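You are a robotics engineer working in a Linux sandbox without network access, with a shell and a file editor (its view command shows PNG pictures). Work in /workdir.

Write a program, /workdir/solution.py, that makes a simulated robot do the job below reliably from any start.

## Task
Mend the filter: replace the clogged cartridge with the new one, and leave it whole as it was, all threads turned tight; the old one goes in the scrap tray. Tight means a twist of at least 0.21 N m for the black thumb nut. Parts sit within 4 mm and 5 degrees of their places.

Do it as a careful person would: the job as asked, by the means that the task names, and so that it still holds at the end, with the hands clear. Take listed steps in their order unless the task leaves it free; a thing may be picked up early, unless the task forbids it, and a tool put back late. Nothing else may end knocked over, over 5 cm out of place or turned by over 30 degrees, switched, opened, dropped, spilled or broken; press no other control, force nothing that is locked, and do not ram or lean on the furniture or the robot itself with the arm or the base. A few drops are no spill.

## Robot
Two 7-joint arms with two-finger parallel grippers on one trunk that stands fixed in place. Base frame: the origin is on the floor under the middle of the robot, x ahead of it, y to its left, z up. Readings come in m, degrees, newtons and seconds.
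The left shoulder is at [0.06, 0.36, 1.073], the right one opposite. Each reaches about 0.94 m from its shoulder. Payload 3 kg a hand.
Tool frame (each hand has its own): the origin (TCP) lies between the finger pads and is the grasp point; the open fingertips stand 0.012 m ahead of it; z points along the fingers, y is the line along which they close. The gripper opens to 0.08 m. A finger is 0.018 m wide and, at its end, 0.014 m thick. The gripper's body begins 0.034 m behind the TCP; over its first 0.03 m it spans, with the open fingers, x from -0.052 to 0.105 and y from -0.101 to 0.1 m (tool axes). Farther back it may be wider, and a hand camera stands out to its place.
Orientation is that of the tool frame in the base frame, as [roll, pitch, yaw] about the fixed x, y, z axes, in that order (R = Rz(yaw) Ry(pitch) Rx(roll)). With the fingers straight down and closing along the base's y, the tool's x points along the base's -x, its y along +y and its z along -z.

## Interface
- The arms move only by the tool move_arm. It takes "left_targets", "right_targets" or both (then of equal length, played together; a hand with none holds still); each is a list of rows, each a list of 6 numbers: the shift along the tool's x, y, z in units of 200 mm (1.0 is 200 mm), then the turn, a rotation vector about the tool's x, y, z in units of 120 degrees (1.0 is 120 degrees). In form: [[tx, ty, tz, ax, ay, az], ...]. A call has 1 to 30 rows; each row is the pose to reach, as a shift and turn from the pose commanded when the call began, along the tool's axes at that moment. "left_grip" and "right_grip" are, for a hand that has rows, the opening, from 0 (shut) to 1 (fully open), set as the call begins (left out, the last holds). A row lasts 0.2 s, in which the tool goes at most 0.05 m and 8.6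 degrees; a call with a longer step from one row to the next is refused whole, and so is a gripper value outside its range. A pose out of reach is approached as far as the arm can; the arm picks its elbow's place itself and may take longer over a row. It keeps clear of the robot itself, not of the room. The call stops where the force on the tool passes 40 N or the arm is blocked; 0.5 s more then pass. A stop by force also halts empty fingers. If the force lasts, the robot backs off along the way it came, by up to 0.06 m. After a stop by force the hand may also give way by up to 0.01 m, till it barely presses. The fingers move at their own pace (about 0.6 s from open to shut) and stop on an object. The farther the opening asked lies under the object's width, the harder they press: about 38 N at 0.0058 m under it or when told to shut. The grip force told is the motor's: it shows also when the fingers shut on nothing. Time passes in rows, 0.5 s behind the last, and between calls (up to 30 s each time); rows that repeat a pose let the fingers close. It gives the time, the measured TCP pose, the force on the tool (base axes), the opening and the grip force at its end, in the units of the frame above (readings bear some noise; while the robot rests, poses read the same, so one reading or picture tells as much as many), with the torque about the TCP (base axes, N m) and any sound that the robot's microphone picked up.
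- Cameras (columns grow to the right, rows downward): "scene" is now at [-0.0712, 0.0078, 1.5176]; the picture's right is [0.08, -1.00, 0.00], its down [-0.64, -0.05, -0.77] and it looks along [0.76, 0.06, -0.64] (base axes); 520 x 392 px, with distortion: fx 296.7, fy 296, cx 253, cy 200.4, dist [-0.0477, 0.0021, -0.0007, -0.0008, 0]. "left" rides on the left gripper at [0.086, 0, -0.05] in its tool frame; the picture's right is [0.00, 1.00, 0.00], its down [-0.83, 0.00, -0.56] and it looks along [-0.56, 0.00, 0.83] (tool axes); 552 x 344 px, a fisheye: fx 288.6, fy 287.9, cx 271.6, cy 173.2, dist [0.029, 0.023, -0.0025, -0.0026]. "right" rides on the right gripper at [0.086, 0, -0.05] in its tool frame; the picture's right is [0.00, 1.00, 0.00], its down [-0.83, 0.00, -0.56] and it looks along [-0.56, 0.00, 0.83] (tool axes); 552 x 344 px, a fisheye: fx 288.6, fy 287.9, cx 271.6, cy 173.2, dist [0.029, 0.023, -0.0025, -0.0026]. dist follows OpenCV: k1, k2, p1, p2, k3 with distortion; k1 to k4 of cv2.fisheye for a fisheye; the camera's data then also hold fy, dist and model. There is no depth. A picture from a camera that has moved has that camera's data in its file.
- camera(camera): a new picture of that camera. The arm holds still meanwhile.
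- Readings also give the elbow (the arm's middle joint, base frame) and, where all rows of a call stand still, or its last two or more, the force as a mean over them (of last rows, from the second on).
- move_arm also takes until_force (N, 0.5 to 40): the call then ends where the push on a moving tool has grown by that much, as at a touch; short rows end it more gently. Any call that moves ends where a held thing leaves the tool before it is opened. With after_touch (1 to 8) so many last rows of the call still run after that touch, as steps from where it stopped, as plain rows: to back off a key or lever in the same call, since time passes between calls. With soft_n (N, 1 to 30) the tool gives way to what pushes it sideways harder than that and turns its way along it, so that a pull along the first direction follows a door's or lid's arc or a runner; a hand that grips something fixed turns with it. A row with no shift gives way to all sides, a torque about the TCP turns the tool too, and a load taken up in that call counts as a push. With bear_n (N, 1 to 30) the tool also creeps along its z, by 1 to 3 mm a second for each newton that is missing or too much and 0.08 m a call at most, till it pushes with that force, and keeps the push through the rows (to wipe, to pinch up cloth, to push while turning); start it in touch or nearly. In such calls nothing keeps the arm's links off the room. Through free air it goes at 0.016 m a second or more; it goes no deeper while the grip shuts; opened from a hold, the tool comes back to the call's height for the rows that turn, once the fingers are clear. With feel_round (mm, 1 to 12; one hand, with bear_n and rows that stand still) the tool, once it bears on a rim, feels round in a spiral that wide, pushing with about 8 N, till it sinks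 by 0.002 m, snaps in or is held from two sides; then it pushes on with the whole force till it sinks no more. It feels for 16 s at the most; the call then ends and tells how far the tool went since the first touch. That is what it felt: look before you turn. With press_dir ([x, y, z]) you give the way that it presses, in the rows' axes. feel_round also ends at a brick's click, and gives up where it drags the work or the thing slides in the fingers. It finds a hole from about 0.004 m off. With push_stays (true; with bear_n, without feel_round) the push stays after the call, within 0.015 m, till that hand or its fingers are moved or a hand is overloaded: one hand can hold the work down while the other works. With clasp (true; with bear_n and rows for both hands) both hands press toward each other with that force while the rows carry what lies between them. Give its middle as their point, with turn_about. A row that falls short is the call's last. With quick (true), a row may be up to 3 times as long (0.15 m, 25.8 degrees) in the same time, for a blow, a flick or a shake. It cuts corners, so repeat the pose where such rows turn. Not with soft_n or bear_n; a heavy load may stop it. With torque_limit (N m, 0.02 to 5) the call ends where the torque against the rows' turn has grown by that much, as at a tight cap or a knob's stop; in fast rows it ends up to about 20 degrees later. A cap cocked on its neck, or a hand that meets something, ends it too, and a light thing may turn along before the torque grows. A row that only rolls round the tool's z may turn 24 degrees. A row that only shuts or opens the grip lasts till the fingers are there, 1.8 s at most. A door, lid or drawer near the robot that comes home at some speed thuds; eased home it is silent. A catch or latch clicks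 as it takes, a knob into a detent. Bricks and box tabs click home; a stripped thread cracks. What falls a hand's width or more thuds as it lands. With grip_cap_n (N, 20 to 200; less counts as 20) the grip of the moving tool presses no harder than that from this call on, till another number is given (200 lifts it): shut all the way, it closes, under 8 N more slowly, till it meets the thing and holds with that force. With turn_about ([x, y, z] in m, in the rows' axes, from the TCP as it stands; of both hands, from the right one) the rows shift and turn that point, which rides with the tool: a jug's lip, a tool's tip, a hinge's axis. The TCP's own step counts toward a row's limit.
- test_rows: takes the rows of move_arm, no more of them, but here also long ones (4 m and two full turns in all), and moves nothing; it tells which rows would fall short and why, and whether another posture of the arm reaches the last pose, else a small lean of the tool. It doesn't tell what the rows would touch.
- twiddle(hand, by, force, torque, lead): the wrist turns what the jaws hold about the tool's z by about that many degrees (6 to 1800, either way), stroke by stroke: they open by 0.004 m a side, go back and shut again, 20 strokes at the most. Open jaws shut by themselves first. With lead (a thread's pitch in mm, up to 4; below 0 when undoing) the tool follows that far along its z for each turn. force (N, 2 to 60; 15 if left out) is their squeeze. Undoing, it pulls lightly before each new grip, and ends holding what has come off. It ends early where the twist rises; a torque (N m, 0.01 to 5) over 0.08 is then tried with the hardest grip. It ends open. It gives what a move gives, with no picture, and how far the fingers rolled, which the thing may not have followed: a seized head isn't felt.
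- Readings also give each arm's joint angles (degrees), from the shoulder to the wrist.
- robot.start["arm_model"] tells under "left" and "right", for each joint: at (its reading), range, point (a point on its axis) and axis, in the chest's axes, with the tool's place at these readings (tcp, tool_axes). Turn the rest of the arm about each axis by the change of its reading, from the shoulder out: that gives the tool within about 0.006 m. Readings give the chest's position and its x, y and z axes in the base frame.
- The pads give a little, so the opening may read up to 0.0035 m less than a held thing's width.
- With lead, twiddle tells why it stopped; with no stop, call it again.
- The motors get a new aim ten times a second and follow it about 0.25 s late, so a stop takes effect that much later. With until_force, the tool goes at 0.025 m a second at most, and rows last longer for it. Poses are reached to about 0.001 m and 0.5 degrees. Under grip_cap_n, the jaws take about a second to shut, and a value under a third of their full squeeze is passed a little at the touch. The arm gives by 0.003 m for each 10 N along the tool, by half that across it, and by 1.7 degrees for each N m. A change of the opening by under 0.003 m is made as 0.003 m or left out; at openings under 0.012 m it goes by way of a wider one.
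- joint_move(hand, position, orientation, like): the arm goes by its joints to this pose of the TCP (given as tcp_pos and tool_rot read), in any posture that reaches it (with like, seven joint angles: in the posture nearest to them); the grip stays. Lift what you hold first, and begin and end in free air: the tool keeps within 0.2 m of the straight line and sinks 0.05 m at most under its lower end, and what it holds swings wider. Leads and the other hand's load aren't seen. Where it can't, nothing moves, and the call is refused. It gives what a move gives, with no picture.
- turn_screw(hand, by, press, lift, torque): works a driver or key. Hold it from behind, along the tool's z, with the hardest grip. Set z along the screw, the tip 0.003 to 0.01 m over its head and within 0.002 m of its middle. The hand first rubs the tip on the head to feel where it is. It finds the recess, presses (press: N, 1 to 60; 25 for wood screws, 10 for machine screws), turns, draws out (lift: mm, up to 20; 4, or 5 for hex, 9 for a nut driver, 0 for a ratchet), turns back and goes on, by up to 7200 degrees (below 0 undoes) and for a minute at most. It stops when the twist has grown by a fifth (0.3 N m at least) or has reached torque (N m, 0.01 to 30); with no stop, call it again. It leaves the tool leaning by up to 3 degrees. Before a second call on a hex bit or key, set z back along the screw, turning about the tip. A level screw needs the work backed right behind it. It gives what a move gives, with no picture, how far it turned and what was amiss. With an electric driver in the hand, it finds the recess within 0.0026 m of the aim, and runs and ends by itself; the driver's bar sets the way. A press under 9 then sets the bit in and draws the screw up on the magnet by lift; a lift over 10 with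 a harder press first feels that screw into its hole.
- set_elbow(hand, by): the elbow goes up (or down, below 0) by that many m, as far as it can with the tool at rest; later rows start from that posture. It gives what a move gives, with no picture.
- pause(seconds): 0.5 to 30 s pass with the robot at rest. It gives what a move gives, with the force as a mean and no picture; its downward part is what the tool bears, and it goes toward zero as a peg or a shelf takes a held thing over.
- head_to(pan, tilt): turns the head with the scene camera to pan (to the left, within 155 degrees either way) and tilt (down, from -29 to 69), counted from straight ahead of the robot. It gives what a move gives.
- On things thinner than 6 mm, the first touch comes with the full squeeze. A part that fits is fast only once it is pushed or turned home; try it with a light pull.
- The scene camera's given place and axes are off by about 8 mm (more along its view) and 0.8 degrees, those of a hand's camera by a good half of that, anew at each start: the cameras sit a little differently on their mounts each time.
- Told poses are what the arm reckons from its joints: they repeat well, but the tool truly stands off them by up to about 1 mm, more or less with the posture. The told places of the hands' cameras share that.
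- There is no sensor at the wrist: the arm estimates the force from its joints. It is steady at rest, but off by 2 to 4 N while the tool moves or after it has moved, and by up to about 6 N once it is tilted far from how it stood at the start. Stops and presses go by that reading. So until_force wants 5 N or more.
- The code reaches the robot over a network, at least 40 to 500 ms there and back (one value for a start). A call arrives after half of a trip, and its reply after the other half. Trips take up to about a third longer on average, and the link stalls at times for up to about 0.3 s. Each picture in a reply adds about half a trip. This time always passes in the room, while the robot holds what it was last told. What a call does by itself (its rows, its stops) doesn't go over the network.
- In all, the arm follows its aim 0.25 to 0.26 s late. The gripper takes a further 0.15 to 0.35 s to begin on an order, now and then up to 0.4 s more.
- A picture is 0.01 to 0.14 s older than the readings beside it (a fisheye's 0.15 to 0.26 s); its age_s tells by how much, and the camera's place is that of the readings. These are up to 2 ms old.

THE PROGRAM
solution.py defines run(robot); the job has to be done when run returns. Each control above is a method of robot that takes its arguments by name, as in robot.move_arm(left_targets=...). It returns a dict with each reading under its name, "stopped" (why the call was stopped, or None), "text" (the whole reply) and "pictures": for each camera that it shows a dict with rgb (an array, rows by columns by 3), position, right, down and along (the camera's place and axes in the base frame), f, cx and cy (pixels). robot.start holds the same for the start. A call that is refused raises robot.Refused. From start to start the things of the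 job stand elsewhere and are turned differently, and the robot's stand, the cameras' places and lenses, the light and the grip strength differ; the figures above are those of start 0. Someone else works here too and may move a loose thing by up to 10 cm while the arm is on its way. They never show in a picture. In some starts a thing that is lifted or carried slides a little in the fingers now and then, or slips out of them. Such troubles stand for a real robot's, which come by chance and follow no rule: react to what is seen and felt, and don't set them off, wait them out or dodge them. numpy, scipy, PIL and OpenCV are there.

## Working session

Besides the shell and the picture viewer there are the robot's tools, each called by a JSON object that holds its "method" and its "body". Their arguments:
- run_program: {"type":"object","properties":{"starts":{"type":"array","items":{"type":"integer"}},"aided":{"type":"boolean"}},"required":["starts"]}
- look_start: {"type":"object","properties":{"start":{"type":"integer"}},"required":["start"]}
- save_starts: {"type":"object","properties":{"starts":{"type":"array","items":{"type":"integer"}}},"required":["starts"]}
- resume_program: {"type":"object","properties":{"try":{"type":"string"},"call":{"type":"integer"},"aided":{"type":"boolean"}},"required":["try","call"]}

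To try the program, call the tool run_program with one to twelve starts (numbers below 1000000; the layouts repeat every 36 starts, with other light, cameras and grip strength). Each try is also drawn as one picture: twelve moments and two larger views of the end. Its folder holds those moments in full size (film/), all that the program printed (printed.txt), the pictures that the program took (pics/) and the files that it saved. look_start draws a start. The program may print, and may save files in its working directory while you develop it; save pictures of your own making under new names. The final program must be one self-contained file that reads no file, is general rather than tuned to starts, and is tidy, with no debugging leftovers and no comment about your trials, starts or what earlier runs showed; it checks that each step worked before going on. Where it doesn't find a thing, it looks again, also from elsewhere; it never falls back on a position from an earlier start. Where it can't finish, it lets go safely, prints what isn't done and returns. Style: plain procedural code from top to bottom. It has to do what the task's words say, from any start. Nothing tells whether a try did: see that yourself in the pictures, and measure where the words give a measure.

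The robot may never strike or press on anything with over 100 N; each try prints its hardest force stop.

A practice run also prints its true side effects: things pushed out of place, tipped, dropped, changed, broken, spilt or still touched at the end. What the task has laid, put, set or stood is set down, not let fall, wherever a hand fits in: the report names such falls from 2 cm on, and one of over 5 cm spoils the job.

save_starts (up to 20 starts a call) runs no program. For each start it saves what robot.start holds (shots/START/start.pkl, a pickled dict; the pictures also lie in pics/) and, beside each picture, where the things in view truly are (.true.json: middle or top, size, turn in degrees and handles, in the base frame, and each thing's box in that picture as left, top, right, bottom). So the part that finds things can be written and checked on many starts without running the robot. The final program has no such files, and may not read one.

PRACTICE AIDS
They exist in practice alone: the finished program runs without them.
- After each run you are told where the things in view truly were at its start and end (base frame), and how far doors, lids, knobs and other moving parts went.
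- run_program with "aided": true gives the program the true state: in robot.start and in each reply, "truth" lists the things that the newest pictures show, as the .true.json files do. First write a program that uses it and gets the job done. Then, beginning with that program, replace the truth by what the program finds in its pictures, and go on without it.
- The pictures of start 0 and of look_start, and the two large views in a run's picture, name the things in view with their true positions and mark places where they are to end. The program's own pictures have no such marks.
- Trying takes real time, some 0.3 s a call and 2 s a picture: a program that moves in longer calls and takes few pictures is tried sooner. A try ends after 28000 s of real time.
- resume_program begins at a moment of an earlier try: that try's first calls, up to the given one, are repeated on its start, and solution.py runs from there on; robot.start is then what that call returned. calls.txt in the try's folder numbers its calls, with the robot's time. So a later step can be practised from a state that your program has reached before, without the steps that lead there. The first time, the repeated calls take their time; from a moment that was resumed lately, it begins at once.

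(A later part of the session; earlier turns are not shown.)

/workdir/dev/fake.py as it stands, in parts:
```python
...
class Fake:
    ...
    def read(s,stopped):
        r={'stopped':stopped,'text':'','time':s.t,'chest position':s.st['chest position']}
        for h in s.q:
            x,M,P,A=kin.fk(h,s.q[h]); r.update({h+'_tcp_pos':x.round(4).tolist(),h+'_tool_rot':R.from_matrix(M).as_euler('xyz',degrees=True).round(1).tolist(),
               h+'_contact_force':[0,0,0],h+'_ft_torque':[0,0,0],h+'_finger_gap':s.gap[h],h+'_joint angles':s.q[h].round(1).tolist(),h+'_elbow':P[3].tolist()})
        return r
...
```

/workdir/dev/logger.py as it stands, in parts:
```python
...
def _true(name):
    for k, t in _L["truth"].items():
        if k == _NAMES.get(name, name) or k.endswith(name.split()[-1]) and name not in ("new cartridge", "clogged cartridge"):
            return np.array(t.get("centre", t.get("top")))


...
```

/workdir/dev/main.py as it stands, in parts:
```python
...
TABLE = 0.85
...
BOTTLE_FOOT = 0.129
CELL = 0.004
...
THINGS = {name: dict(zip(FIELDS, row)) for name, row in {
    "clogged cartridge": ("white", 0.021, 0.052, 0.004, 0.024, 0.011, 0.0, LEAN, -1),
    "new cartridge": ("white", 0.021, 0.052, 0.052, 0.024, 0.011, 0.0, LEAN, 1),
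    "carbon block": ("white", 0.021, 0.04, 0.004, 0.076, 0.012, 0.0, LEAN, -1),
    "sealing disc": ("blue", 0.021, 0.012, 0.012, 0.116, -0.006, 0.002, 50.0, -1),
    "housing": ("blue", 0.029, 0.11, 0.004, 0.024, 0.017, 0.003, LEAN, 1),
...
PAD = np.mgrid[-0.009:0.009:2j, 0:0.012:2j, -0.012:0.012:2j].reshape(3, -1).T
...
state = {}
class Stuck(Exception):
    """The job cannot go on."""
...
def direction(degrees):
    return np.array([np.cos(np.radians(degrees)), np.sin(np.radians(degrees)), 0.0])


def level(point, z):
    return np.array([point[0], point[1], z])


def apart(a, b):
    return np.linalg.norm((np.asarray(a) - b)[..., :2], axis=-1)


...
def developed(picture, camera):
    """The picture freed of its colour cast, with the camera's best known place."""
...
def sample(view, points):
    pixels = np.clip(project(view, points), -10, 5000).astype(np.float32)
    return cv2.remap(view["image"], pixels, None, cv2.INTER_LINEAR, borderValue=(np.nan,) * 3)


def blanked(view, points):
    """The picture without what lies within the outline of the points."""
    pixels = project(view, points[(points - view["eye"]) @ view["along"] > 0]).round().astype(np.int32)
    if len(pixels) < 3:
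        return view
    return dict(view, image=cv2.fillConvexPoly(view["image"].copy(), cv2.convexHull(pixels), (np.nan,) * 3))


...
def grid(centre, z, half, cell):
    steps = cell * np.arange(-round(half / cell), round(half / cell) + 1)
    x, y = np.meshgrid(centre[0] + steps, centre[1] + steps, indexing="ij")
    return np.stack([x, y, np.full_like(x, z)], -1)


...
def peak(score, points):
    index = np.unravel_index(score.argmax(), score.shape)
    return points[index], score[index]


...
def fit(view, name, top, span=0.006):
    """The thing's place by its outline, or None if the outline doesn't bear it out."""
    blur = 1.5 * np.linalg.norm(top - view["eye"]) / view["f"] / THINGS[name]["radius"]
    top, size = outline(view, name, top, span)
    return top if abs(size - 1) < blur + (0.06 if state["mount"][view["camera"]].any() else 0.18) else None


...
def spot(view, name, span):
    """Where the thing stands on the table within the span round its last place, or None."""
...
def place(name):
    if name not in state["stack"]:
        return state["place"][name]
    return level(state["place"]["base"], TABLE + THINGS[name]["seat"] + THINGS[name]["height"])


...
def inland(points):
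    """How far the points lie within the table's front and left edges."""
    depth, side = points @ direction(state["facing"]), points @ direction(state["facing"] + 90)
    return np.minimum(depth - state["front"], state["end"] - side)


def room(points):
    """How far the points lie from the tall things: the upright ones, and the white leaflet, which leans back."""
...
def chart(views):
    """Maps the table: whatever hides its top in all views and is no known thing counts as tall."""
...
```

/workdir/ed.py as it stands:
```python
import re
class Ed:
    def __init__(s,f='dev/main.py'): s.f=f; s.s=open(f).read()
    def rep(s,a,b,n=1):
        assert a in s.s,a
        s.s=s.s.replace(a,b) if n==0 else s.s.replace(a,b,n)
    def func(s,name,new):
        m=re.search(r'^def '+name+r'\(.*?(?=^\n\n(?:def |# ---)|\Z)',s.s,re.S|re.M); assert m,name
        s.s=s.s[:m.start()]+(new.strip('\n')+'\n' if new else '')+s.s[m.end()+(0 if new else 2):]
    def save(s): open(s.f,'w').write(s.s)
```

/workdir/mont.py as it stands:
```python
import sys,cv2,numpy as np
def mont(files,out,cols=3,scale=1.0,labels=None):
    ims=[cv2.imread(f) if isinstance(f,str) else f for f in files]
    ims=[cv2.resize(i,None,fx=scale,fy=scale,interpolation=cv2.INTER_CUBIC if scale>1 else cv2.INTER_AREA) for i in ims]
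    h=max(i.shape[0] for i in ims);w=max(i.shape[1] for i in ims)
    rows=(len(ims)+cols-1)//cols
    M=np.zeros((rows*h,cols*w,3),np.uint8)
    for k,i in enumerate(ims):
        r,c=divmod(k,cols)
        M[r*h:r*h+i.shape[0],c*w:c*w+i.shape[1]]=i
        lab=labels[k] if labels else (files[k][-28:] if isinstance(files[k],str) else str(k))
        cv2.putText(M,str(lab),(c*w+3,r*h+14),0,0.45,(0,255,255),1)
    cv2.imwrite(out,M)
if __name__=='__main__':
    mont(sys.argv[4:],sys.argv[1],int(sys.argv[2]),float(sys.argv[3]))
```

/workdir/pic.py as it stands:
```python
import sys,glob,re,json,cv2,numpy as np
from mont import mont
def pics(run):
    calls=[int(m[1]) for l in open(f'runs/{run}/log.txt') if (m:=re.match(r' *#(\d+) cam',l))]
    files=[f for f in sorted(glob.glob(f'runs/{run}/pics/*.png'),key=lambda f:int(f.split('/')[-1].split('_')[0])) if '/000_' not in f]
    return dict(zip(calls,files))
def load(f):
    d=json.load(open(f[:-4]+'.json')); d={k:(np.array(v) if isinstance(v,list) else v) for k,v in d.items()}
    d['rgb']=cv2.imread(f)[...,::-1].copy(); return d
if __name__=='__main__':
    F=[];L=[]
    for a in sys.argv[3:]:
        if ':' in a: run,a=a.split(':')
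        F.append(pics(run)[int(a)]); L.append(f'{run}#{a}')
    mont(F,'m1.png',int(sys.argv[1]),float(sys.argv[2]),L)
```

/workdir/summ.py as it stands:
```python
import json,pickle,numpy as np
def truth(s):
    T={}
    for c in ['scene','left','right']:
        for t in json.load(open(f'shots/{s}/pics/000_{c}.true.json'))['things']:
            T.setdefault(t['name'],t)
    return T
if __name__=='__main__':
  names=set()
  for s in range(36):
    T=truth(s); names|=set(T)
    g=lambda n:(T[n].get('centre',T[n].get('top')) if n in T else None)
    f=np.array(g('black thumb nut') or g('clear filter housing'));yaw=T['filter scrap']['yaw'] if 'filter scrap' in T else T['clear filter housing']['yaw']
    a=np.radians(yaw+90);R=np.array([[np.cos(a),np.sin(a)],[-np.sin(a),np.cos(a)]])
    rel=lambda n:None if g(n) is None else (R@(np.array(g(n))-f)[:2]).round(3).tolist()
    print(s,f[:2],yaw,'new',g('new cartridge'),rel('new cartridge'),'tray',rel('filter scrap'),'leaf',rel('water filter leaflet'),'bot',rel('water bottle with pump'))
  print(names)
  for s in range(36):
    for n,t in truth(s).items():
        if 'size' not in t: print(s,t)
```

View /workdir/m1.png

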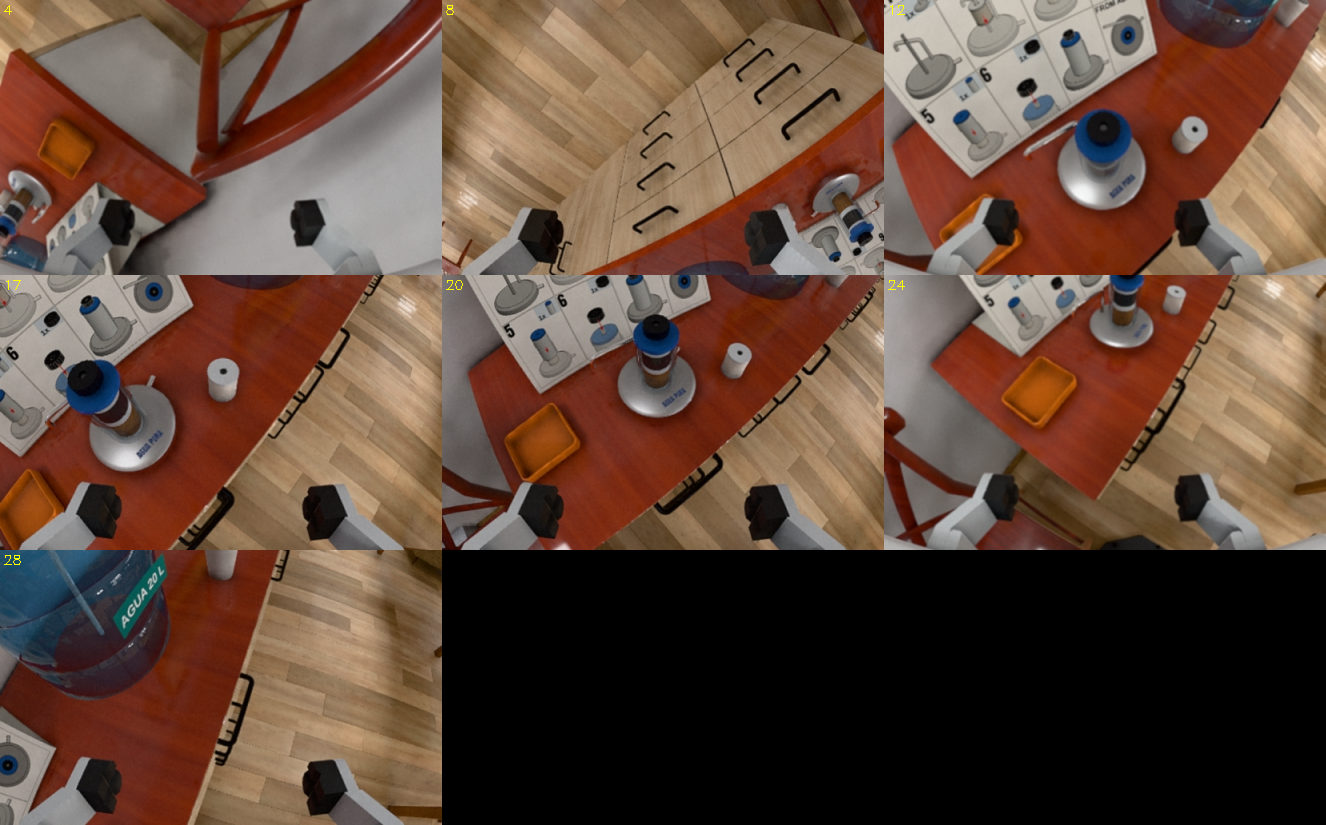

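```bash
cd /workdir; cat dev/replay.py; ls runs/024_start180 runs/024_start180/pics; cat > t.py <<'E'
import sys; sys.path.insert(0,'dev')
import main as M, numpy as np, cv2, glob
from main import *
from pic import pics, load
run='024_start180'
p=pics(run)
state.update(held=None, mount={c:np.zeros(6) for c in ('scene','left','right')}, stack=["clogged cartridge", "carbon block", "sealing disc", "housing", "thumb nut"])
base=np.array([0.748,-0.02,0.8675])
state['place']=dict.fromkeys(['base','tray',*state['stack']],base)
views=[developed(load(f'runs/{run}/pics/000_{c}.png'),c) for c in ('left','right')]+[developed(load(p[4]),'left'),developed(load(p[8]),'right')]
bf=M.bottle_foot
def spy(points,colours,wooden):
    r=bf(points,colours,wooden); print('bottle',r.any() and points[r].mean(0)); return r
M.bottle_foot=spy
chart(views)
print(state['facing'],state['front'],state['end'],room(base),inland(base))
v=developed(load(p[12]),'left')
print(spot(v,'base',0.15), fit(v,'base',np.array([0.754,-0.024,0.8675]),0.008))
pts=grid(base,TABLE,0.6,CELL)
ims=[np.nan_to_num(sample(v,pts))[::-1,::-1,::-1].clip(0,255).astype(np.uint8) for v in views]
r=np.stack([state['room'][0]<0,state['room'][1]<0,inland(pts)>0],-1)[::-1,::-1].astype(np.uint8)*200
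cv2.imwrite('m1.png',np.hstack(ims+[r]))
E
python3 t.py
```

```text
import sys; sys.path.insert(0,'dev'); sys.path.insert(0,'.')
from main import *
from pic import *
from summ import truth
import pickle
np.set_printoptions(precision=3,suppress=True,linewidth=200)
def survey_views(run):
    """state as after the survey of that run; returns views (start left/right/scene first)"""
    s=int(run.split('start')[1]); T=truth(s%36); T.setdefault('scrap tray',{'centre':T['filter scrap']['top']}); F=np.array(T['clear filter housing']['centre'])
    st=pickle.load(open(f'shots/{s%36}/start.pkl','rb'))
    state.clear(); state.update(reading=st,held=None,away=None,mount={c:np.zeros(6) for c in ('left','right','scene')},shoulder={h:np.array(st['arm_model'][h]['point'][0])+st['chest position'] for h in SIDE},stack=["clogged cartridge", "carbon block", "sealing disc", "housing", "thumb nut"])
    P=pics(run); cams=[]
    for l in open(f'runs/{run}/log.txt'):
        if m:=re.match(r" *< calibrate (\{.*\})",l): state['mount'].update({k:np.array(v)/1000 for k,v in eval(m[1]).items()})
        if m:=re.match(r' *#(\d+) cam (\w+)',l): cams.append((int(m[1]),m[2]))
        if l.startswith('> unscrew'): break
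    V=[developed(load(f'runs/{run}/pics/000_{c}.png'),c) for c in ('scene','left','right')]+[developed(load(P[c]),h) for c,h in cams]
    state['place']=dict.fromkeys(['base',*state['stack']],level(F,.8675))
    for n,tn in (('tray','scrap tray'),('new cartridge','new cartridge')): state['place'][n]=level(T[tn]['centre'],TABLE+THINGS[n]['height'])
    return V,F,T
def draw(view,F,pts=()):
    G=grid(F,.85,.6,.003); i=np.nan_to_num(sample(view,G)).clip(0,255).astype(np.uint8)[...,::-1].copy(); i[room(G)<=0]//=3; i[room(G+[0,0,.1])<=0,1]=0; i[abs(inland(G))<.0015]=(0,255,0)
    px=lambda p:(int((p[1]-G[0,0,1])/.003),int((p[0]-G[0,0,0])/.003))
    for n in state['place']: cv2.circle(i,px(place(n)),int(THINGS[n]['radius']/.003),(255,255,0),1)
    a=44 if abs(state['facing'])>20 else 0
    cv2.circle(i,px(F+.12*direction(a)-.47*direction(a+90)),45,(0,255,255),1)
    for p in pts: cv2.circle(i,px(p),0,(255,0,255),1)
    return i[::-1,::-1][70:290,70:].copy()
if __name__=='__main__':
    ims=[]
    for run in sys.argv[1:]:
        V,F,T=survey_views(run); chart(V[1:]); ims.append(draw(V[4],F))
    mont(ims,'m1.png',4,labels=sys.argv[1:])
runs/024_start180:
calls.txt
film
film.png
log.txt
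pics
printed.txt
solution.py

runs/024_start180/pics:
000_left.json
000_left.png
000_right.json
000_right.png
000_scene.json
000_scene.png
005_left.json
005_left.png
009_right.json
009_right.png
015_left.json
015_left.png
022_right.json
022_right.png
025_right.json
025_right.png
030_left.json
030_left.png
035_right.json
035_right.png
bottle [ 1.176 -0.28   0.85 ]
44 0.37217300324413116 -0.2339912571101031 0.13994284547628721 0.15200000000000002
[ 0.75854303 -0.02032987  0.8675    ] [ 0.75854303 -0.02032987  0.8675    ]
```

View /workdir/m1.png

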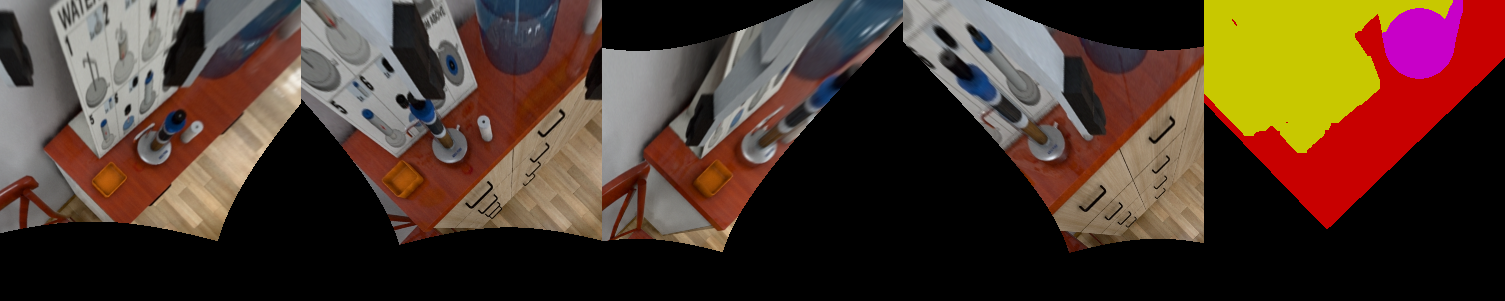

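```bash
cd /workdir; cat > t.py <<'E'
import sys; sys.path.insert(0,'dev')
import main as M, numpy as np, cv2, glob
from main import *
from pic import pics, load
run='024_start180'
p=pics(run)
def looked(f,hand,gap=0.08):
    v=developed(load(f),hand)
    C=np.array([v['right'],v['down'],v['along']]).T
    K=np.array([[0,1,0],[-.829,0,-.559],[-.559,0,.829]]).T
    A=C@K.T; t=v['position']-A@[0.086,0,-0.05]
    pad=PAD+[0,gap/2,0]
    for side in (-1,1): v=blanked(v,t+pad*[1,side,1]@A.T)
    return v
state.update(held=None, mount={c:np.zeros(6) for c in ('scene','left','right')}, stack=["clogged cartridge", "carbon block", "sealing disc", "housing", "thumb nut"])
base=np.array([0.748,-0.02,0.8675])
state['place']=dict.fromkeys(['base','tray',*state['stack']],base)
views=[developed(load(f'runs/{run}/pics/000_{c}.png'),c) for c in ('left','right')]+[looked(p[4],'left'),looked(p[8],'right')]
bf=M.bottle_foot
def spy(points,colours,wooden):
    r=bf(points,colours,wooden); print('bottle',r.any() and points[r].mean(0)); return r
M.bottle_foot=spy
chart(views)
print(state['facing'],state['front'],state['end'],room(base),inland(base))
v=looked(p[12],'left')
print(spot(v,'base',0.15), fit(v,'base',np.array([0.754,-0.024,0.8675]),0.008))
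pts=grid(base,TABLE,0.6,CELL)
ims=[np.nan_to_num(sample(v,pts))[::-1,::-1,::-1].clip(0,255).astype(np.uint8) for v in views]
r=np.stack([state['room'][0]<0,state['room'][1]<0,inland(pts)>0],-1)[::-1,::-1].astype(np.uint8)*200
cv2.imwrite('m1.png',np.hstack(ims+[r]))
E
python3 t.py
```

```text
bottle [ 0.82  -0.056  0.85 ]
44 0.37217300324413116 -0.2339912571101031 -0.06092618484691127 0.15200000000000002
None [ 0.75854303 -0.02032987  0.8675    ]
```

View /workdir/m1.png

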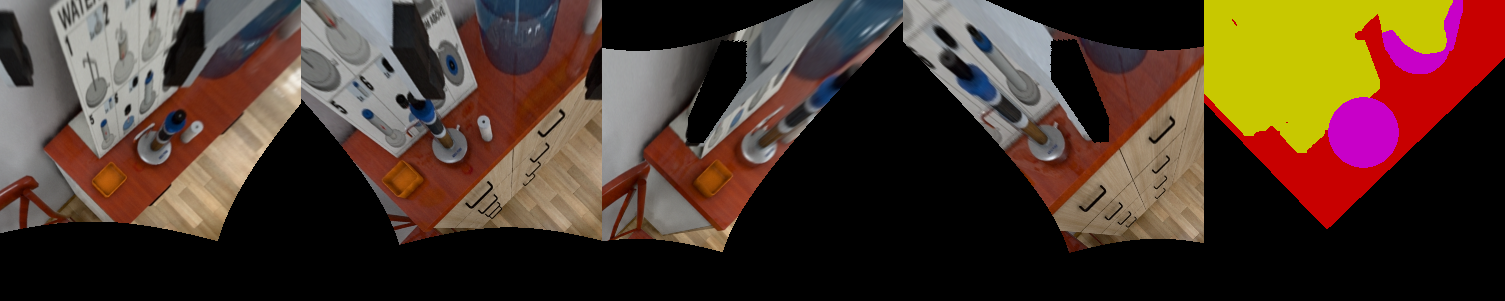

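```bash
cd /workdir; python3 - <<'E'
from ed import Ed
e=Ed()
e.rep('''    middle, contrast = peak((outside - inside) * (inland(points) > BOTTLE_FOOT), points)
''','''    fits = (inland(points) > BOTTLE_FOOT) & (apart(points, place("base")) > BOTTLE_FOOT + 2 * THINGS["base"]["radius"])
    middle, contrast = peak((outside - inside) * fits, points)
''')
e.save()
E
cat > t.py <<'E'
import sys; sys.path.insert(0,'dev')
import main as M, numpy as np, cv2, glob, re
from main import *
from pic import pics, load
from summ import truth
cv2.setNumThreads(1)
def looked(f,hand,gap=0.08):
    v=developed(load(f),hand)
    C=np.array([v['right'],v['down'],v['along']]).T
    K=np.array([[0,1,0],[-.829,0,-.559],[-.559,0,.829]]).T
    A=C@K.T; t=v['position']-A@[0.086,0,-0.05]
    pad=PAD+[0,gap/2,0]
    for side in (-1,1): v=blanked(v,t+pad*[1,side,1]@A.T)
    return v
def one(run):
    s=int(run.split('start')[1]); T=truth(s%36); F=np.array(T['clear filter housing']['centre']); a=45 if s%36==0 else 0
    B=F+.12*direction(a)-.47*direction(a+90)
    P=pics(run); cams=[]; mount={}
    for l in open(f'runs/{run}/log.txt'):
        if m:=re.match(r" *< calibrate (\{.*\})",l): mount.update({k:np.array(v)/1000 for k,v in eval(m[1]).items()})
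        if m:=re.match(r' *#(\d+) cam (\w+)',l): cams.append((int(m[1]),m[2]))
        if l.startswith('> unscrew'): break
    out=run+' '
    for stage in (0,1):
        state.update(held=None, mount={c:np.zeros(6) for c in ('scene','left','right')}, stack=["clogged cartridge", "carbon block", "sealing disc", "housing", "thumb nut"])
        if stage: state['mount'].update(mount)
        state['place']=dict.fromkeys(['base','tray',*state['stack']],level(F,.8675))
        views=[developed(load(f'runs/{run}/pics/000_{c}.png'),c) for c in ('left','right')]+[looked(P[c],h) for c,h in (cams if stage else cams[:2])]
        got=[]
        def spy(p,s_):
            r=peak(p,s_); got.append(r); return r
        M.peak=spy; chart(views); M.peak=peak
        mid,c=got[-1]
        N=np.array(T['new cartridge']['centre'])
        out+='| off %3.0f c %.2f face %d front %.0f end %.0f roomF %.0f roomN %.0f '%(1000*apart(mid,B),c,state['facing'],1000*(F@direction(state['facing'])-state['front']),1000*(state['end']-F@direction(state['facing']+90)),1000*room(level(F,.8675)),1000*room(level(N,.902)))
    return out
if __name__=='__main__':
    from multiprocessing import Pool
    runs=sorted(r.split('/')[1] for k in sys.argv[1:] for r in glob.glob(f'runs/{k}_*'))
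    with Pool(2) as p:
        for o in p.imap(one,runs): print(o,flush=True)
E
OMP_NUM_THREADS=1 python3 t.py 018 019 023 024
```

```text
018_start109 | off   2 c 0.22 face 1 front 156 end 300 roomF 120 roomN 76 | off   7 c 0.20 face 1 front 152 end 304 roomF 124 roomN 80 
018_start111 | off   4 c 0.19 face 3 front 152 end 312 roomF 116 roomN 104 | off  16 c 0.18 face 0 front 148 end 312 roomF 116 roomN 108 
018_start113 | off  13 c 0.17 face 0 front 156 end 308 roomF 116 roomN 129 | off   7 c 0.20 face 0 front 148 end 308 roomF 116 roomN 130 
018_start114 | off   6 c 0.17 face 0 front 156 end 312 roomF 124 roomN 220 | off   6 c 0.22 face 0 front 160 end 308 roomF 128 roomN 220 
018_start116 | off   7 c 0.20 face 0 front 160 end 304 roomF 121 roomN 180 | off   6 c 0.20 face 0 front 148 end 312 roomF 121 roomN 183 
018_start117 | off   2 c 0.20 face 0 front 156 end 308 roomF 115 roomN 224 | off   2 c 0.22 face 0 front 148 end 308 roomF 116 roomN 224 
018_start118 | off   7 c 0.23 face -2 front 148 end 320 roomF 124 roomN 100 | off   6 c 0.23 face 0 front 152 end 308 roomF 124 roomN 108 
018_start119 | off   8 c 0.21 face 1 front 152 end 308 roomF 132 roomN 196 | off   6 c 0.22 face 0 front 152 end 308 roomF 120 roomN 196 
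018_start122 | off   4 c 0.20 face 0 front 160 end 308 roomF 126 roomN 106 | off   6 c 0.21 face 0 front 148 end 308 roomF 128 roomN 108 
018_start124 | off   4 c 0.17 face -1 front 140 end 304 roomF 140 roomN 216 | off  11 c 0.19 face 0 front 148 end 308 roomF 132 roomN 216 
018_start125 | off   4 c 0.24 face 1 front 156 end 316 roomF 106 roomN 196 | off   6 c 0.23 face 0 front 148 end 308 roomF 112 roomN 197 
018_start126 | off   7 c 0.25 face 1 front 152 end 308 roomF 144 roomN 64 | off   4 c 0.25 face 1 front 152 end 304 roomF 132 roomN 64 
019_start111 | off   4 c 0.19 face 3 front 152 end 312 roomF 116 roomN 104 | off   6 c 0.19 face 0 front 148 end 312 roomF 108 roomN 96 
019_start126 | off   7 c 0.25 face 1 front 152 end 308 roomF 140 roomN 64 | off   6 c 0.25 face 1 front 152 end 308 roomF 132 roomN 64 
019_start128 | off   4 c 0.22 face 0 front 152 end 312 roomF 137 roomN 215 | off   2 c 0.25 face 0 front 156 end 308 roomF 136 roomN 220 
019_start130 | off   4 c 0.19 face 0 front 160 end 308 roomF 116 roomN 235 | off   2 c 0.23 face 0 front 148 end 308 roomF 120 roomN 240 
019_start132 | off   6 c 0.19 face 0 front 160 end 304 roomF 128 roomN 111 | off   2 c 0.24 face 0 front 148 end 312 roomF 126 roomN 108 
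019_start133 | off  10 c 0.17 face 0 front 152 end 308 roomF 128 roomN 90 | off   7 c 0.21 face 0 front 152 end 308 roomF 120 roomN 84 
019_start135 | off   2 c 0.19 face -1 front 148 end 312 roomF 132 roomN 204 | off  11 c 0.18 face 0 front 148 end 308 roomF 124 roomN 208 
019_start136 | off   4 c 0.16 face 1 front 156 end 300 roomF 132 roomN 106 | off   6 c 0.18 face 0 front 148 end 308 roomF 132 roomN 106 
019_start138 | off   2 c 0.18 face 0 front 152 end 304 roomF 122 roomN 96 | off   2 c 0.20 face 0 front 148 end 308 roomF 118 roomN 100 
019_start140 | off   7 c 0.23 face 0 front 148 end 308 roomF 120 roomN 148 | off   7 c 0.23 face 0 front 148 end 312 roomF 122 roomN 153 
019_start141 | off   4 c 0.18 face 2 front 148 end 308 roomF 111 roomN 185 | off   2 c 0.19 face 0 front 148 end 308 roomF 108 roomN 181 
019_start143 | off   2 c 0.22 face 0 front 164 end 300 roomF 122 roomN 140 | off   2 c 0.20 face 0 front 148 end 308 roomF 120 roomN 140 
023_start144 | off  13 c 0.10 face 45 front 144 end 304 roomF 125 roomN 190 | off  11 c 0.14 face 45 front 148 end 312 roomF 127 roomN 193 
023_start146 | off  13 c 0.21 face 0 front 168 end 312 roomF 92 roomN 216 | off   2 c 0.20 face 1 front 152 end 308 roomF 96 roomN 224 
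023_start152 | off   2 c 0.21 face 1 front 156 end 304 roomF 112 roomN 176 | off   7 c 0.23 face 0 front 152 end 308 roomF 112 roomN 180 
023_start155 | off   4 c 0.22 face 0 front 156 end 308 roomF 132 roomN 193 | off   4 c 0.25 face 0 front 156 end 308 roomF 121 roomN 196 
023_start156 | off   4 c 0.22 face 0 front 160 end 308 roomF 100 roomN 124 | off   2 c 0.22 face 2 front 156 end 308 roomF 104 roomN 124 
023_start157 | off   2 c 0.17 face 1 front 156 end 304 roomF 108 roomN 52 | off   2 c 0.15 face 0 front 152 end 308 roomF 108 roomN 52 
023_start159 | off   7 c 0.16 face -1 front 164 end 308 roomF 125 roomN 66 | off   2 c 0.18 face -1 front 152 end 304 roomF 126 roomN 75 
023_start162 | off   2 c 0.21 face 1 front 156 end 308 roomF 128 roomN 66 | off   6 c 0.24 face 0 front 152 end 312 roomF 132 roomN 68 
023_start168 | off   4 c 0.21 face 1 front 160 end 304 roomF 128 roomN 108 | off   4 c 0.23 face -1 front 152 end 308 roomF 124 roomN 104 
023_start170 | off  12 c 0.19 face 1 front 148 end 308 roomF 133 roomN 84 | off   7 c 0.19 face 0 front 148 end 308 roomF 124 roomN 96 
023_start173 | off   8 c 0.18 face -1 front 160 end 304 roomF 97 roomN 144 | off   6 c 0.17 face -1 front 152 end 308 roomF 100 roomN 148 
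023_start176 | off  11 c 0.23 face 0 front 156 end 308 roomF 128 roomN 156 | off   6 c 0.25 face 0 front 148 end 308 roomF 124 roomN 153 
024_start180 | off  13 c 0.08 face 45 front 152 end 308 roomF 135 roomN 192 | off   8 c 0.11 face 45 front 148 end 308 roomF 132 roomN 201 
024_start182 | off   4 c 0.19 face 0 front 164 end 320 roomF 101 roomN 224 | off   2 c 0.19 face 0 front 156 end 312 roomF 104 roomN 224 
024_start185 | off   7 c 0.19 face 0 front 156 end 308 roomF 121 roomN 129 | off   7 c 0.23 face 0 front 148 end 308 roomF 116 roomN 129 
024_start187 | off   2 c 0.23 face 1 front 152 end 308 roomF 110 roomN 184 | off   2 c 0.24 face 0 front 148 end 308 roomF 104 roomN 184 
024_start191 | off   4 c 0.19 face 0 front 160 end 312 roomF 124 roomN 196 | off   7 c 0.19 face 0 front 156 end 308 roomF 118 roomN 195 
024_start193 | off   4 c 0.21 face 0 front 160 end 312 roomF 104 roomN 48 | off   4 c 0.20 face 0 front 148 end 308 roomF 108 roomN 53 
024_start195 | off   8 c 0.19 face 0 front 164 end 308 roomF 128 roomN 69 | off   6 c 0.23 face 0 front 148 end 308 roomF 126 roomN 79 
024_start198 | off   6 c 0.20 face 0 front 156 end 316 roomF 132 roomN 62 | off   6 c 0.21 face 1 front 156 end 308 roomF 132 roomN 68 
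024_start200 | off  10 c 0.20 face 0 front 156 end 308 roomF 136 roomN 228 | off   2 c 0.25 face 0 front 156 end 308 roomF 132 roomN 220 
024_start204 | off   6 c 0.11 face 1 front 160 end 308 roomF 132 roomN 111 | off   2 c 0.18 face -1 front 152 end 308 roomF 124 roomN 108 
024_start209 | off   4 c 0.18 face 0 front 156 end 304 roomF 104 roomN 152 | off   6 c 0.18 face 0 front 160 end 308 roomF 92 roomN 148 
024_start213 | off   2 c 0.21 face -1 front 152 end 308 roomF 108 roomN 173 | off   4 c 0.26 face 0 front 148 end 308 roomF 108 roomN 181 
```

```bash
cd /workdir; diff dev/main_v5.py dev/main.py; awk 'length>120' dev/main.py; cp dev/main.py dev/main_v6.py
cat > dev/survey_only.py <<'E'


def unscrew(hand):
    out = []
    for name in ("base", "tray", "new cartridge"):
        true = _true(name)
        out.append("%s %s" % (name[:4], "?" if true is None else "%.1f" % (1000 * apart(true, place(name)))))
    raise Stuck("SURVEY " + " ".join(out) + " face %d front %.0f end %.0f room %.0f" % (
        state["facing"], 1000 * (place("base") @ direction(state["facing"]) - state["front"]),
        1000 * (state["end"] - place("base") @ direction(state["facing"] + 90)), 1000 * room(place("base"))))
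E
cat dev/main.py dev/logger.py dev/survey_only.py > solution.py; python3 -c "import ast;ast.parse(open('solution.py').read())"; tail -12 solution.py
```

```text
352c352,353
<     middle, contrast = peak((outside - inside) * (inland(points) > BOTTLE_FOOT), points)
---
>     fits = (inland(points) > BOTTLE_FOOT) & (apart(points, place("base")) > BOTTLE_FOOT + 2 * THINGS["base"]["radius"])
>     middle, contrast = peak((outside - inside) * fits, points)
        print(_tb.format_exc()[-600:])
    _log("END t=%.0f" % state["reading"]["time"])


def unscrew(hand):
    out = []
    for name in ("base", "tray", "new cartridge"):
        true = _true(name)
        out.append("%s %s" % (name[:4], "?" if true is None else "%.1f" % (1000 * apart(true, place(name)))))
    raise Stuck("SURVEY " + " ".join(out) + " face %d front %.0f end %.0f room %.0f" % (
        state["facing"], 1000 * (place("base") @ direction(state["facing"]) - state["front"]),
        1000 * (state["end"] - place("base") @ direction(state["facing"] + 90)), 1000 * room(place("base"))))
```

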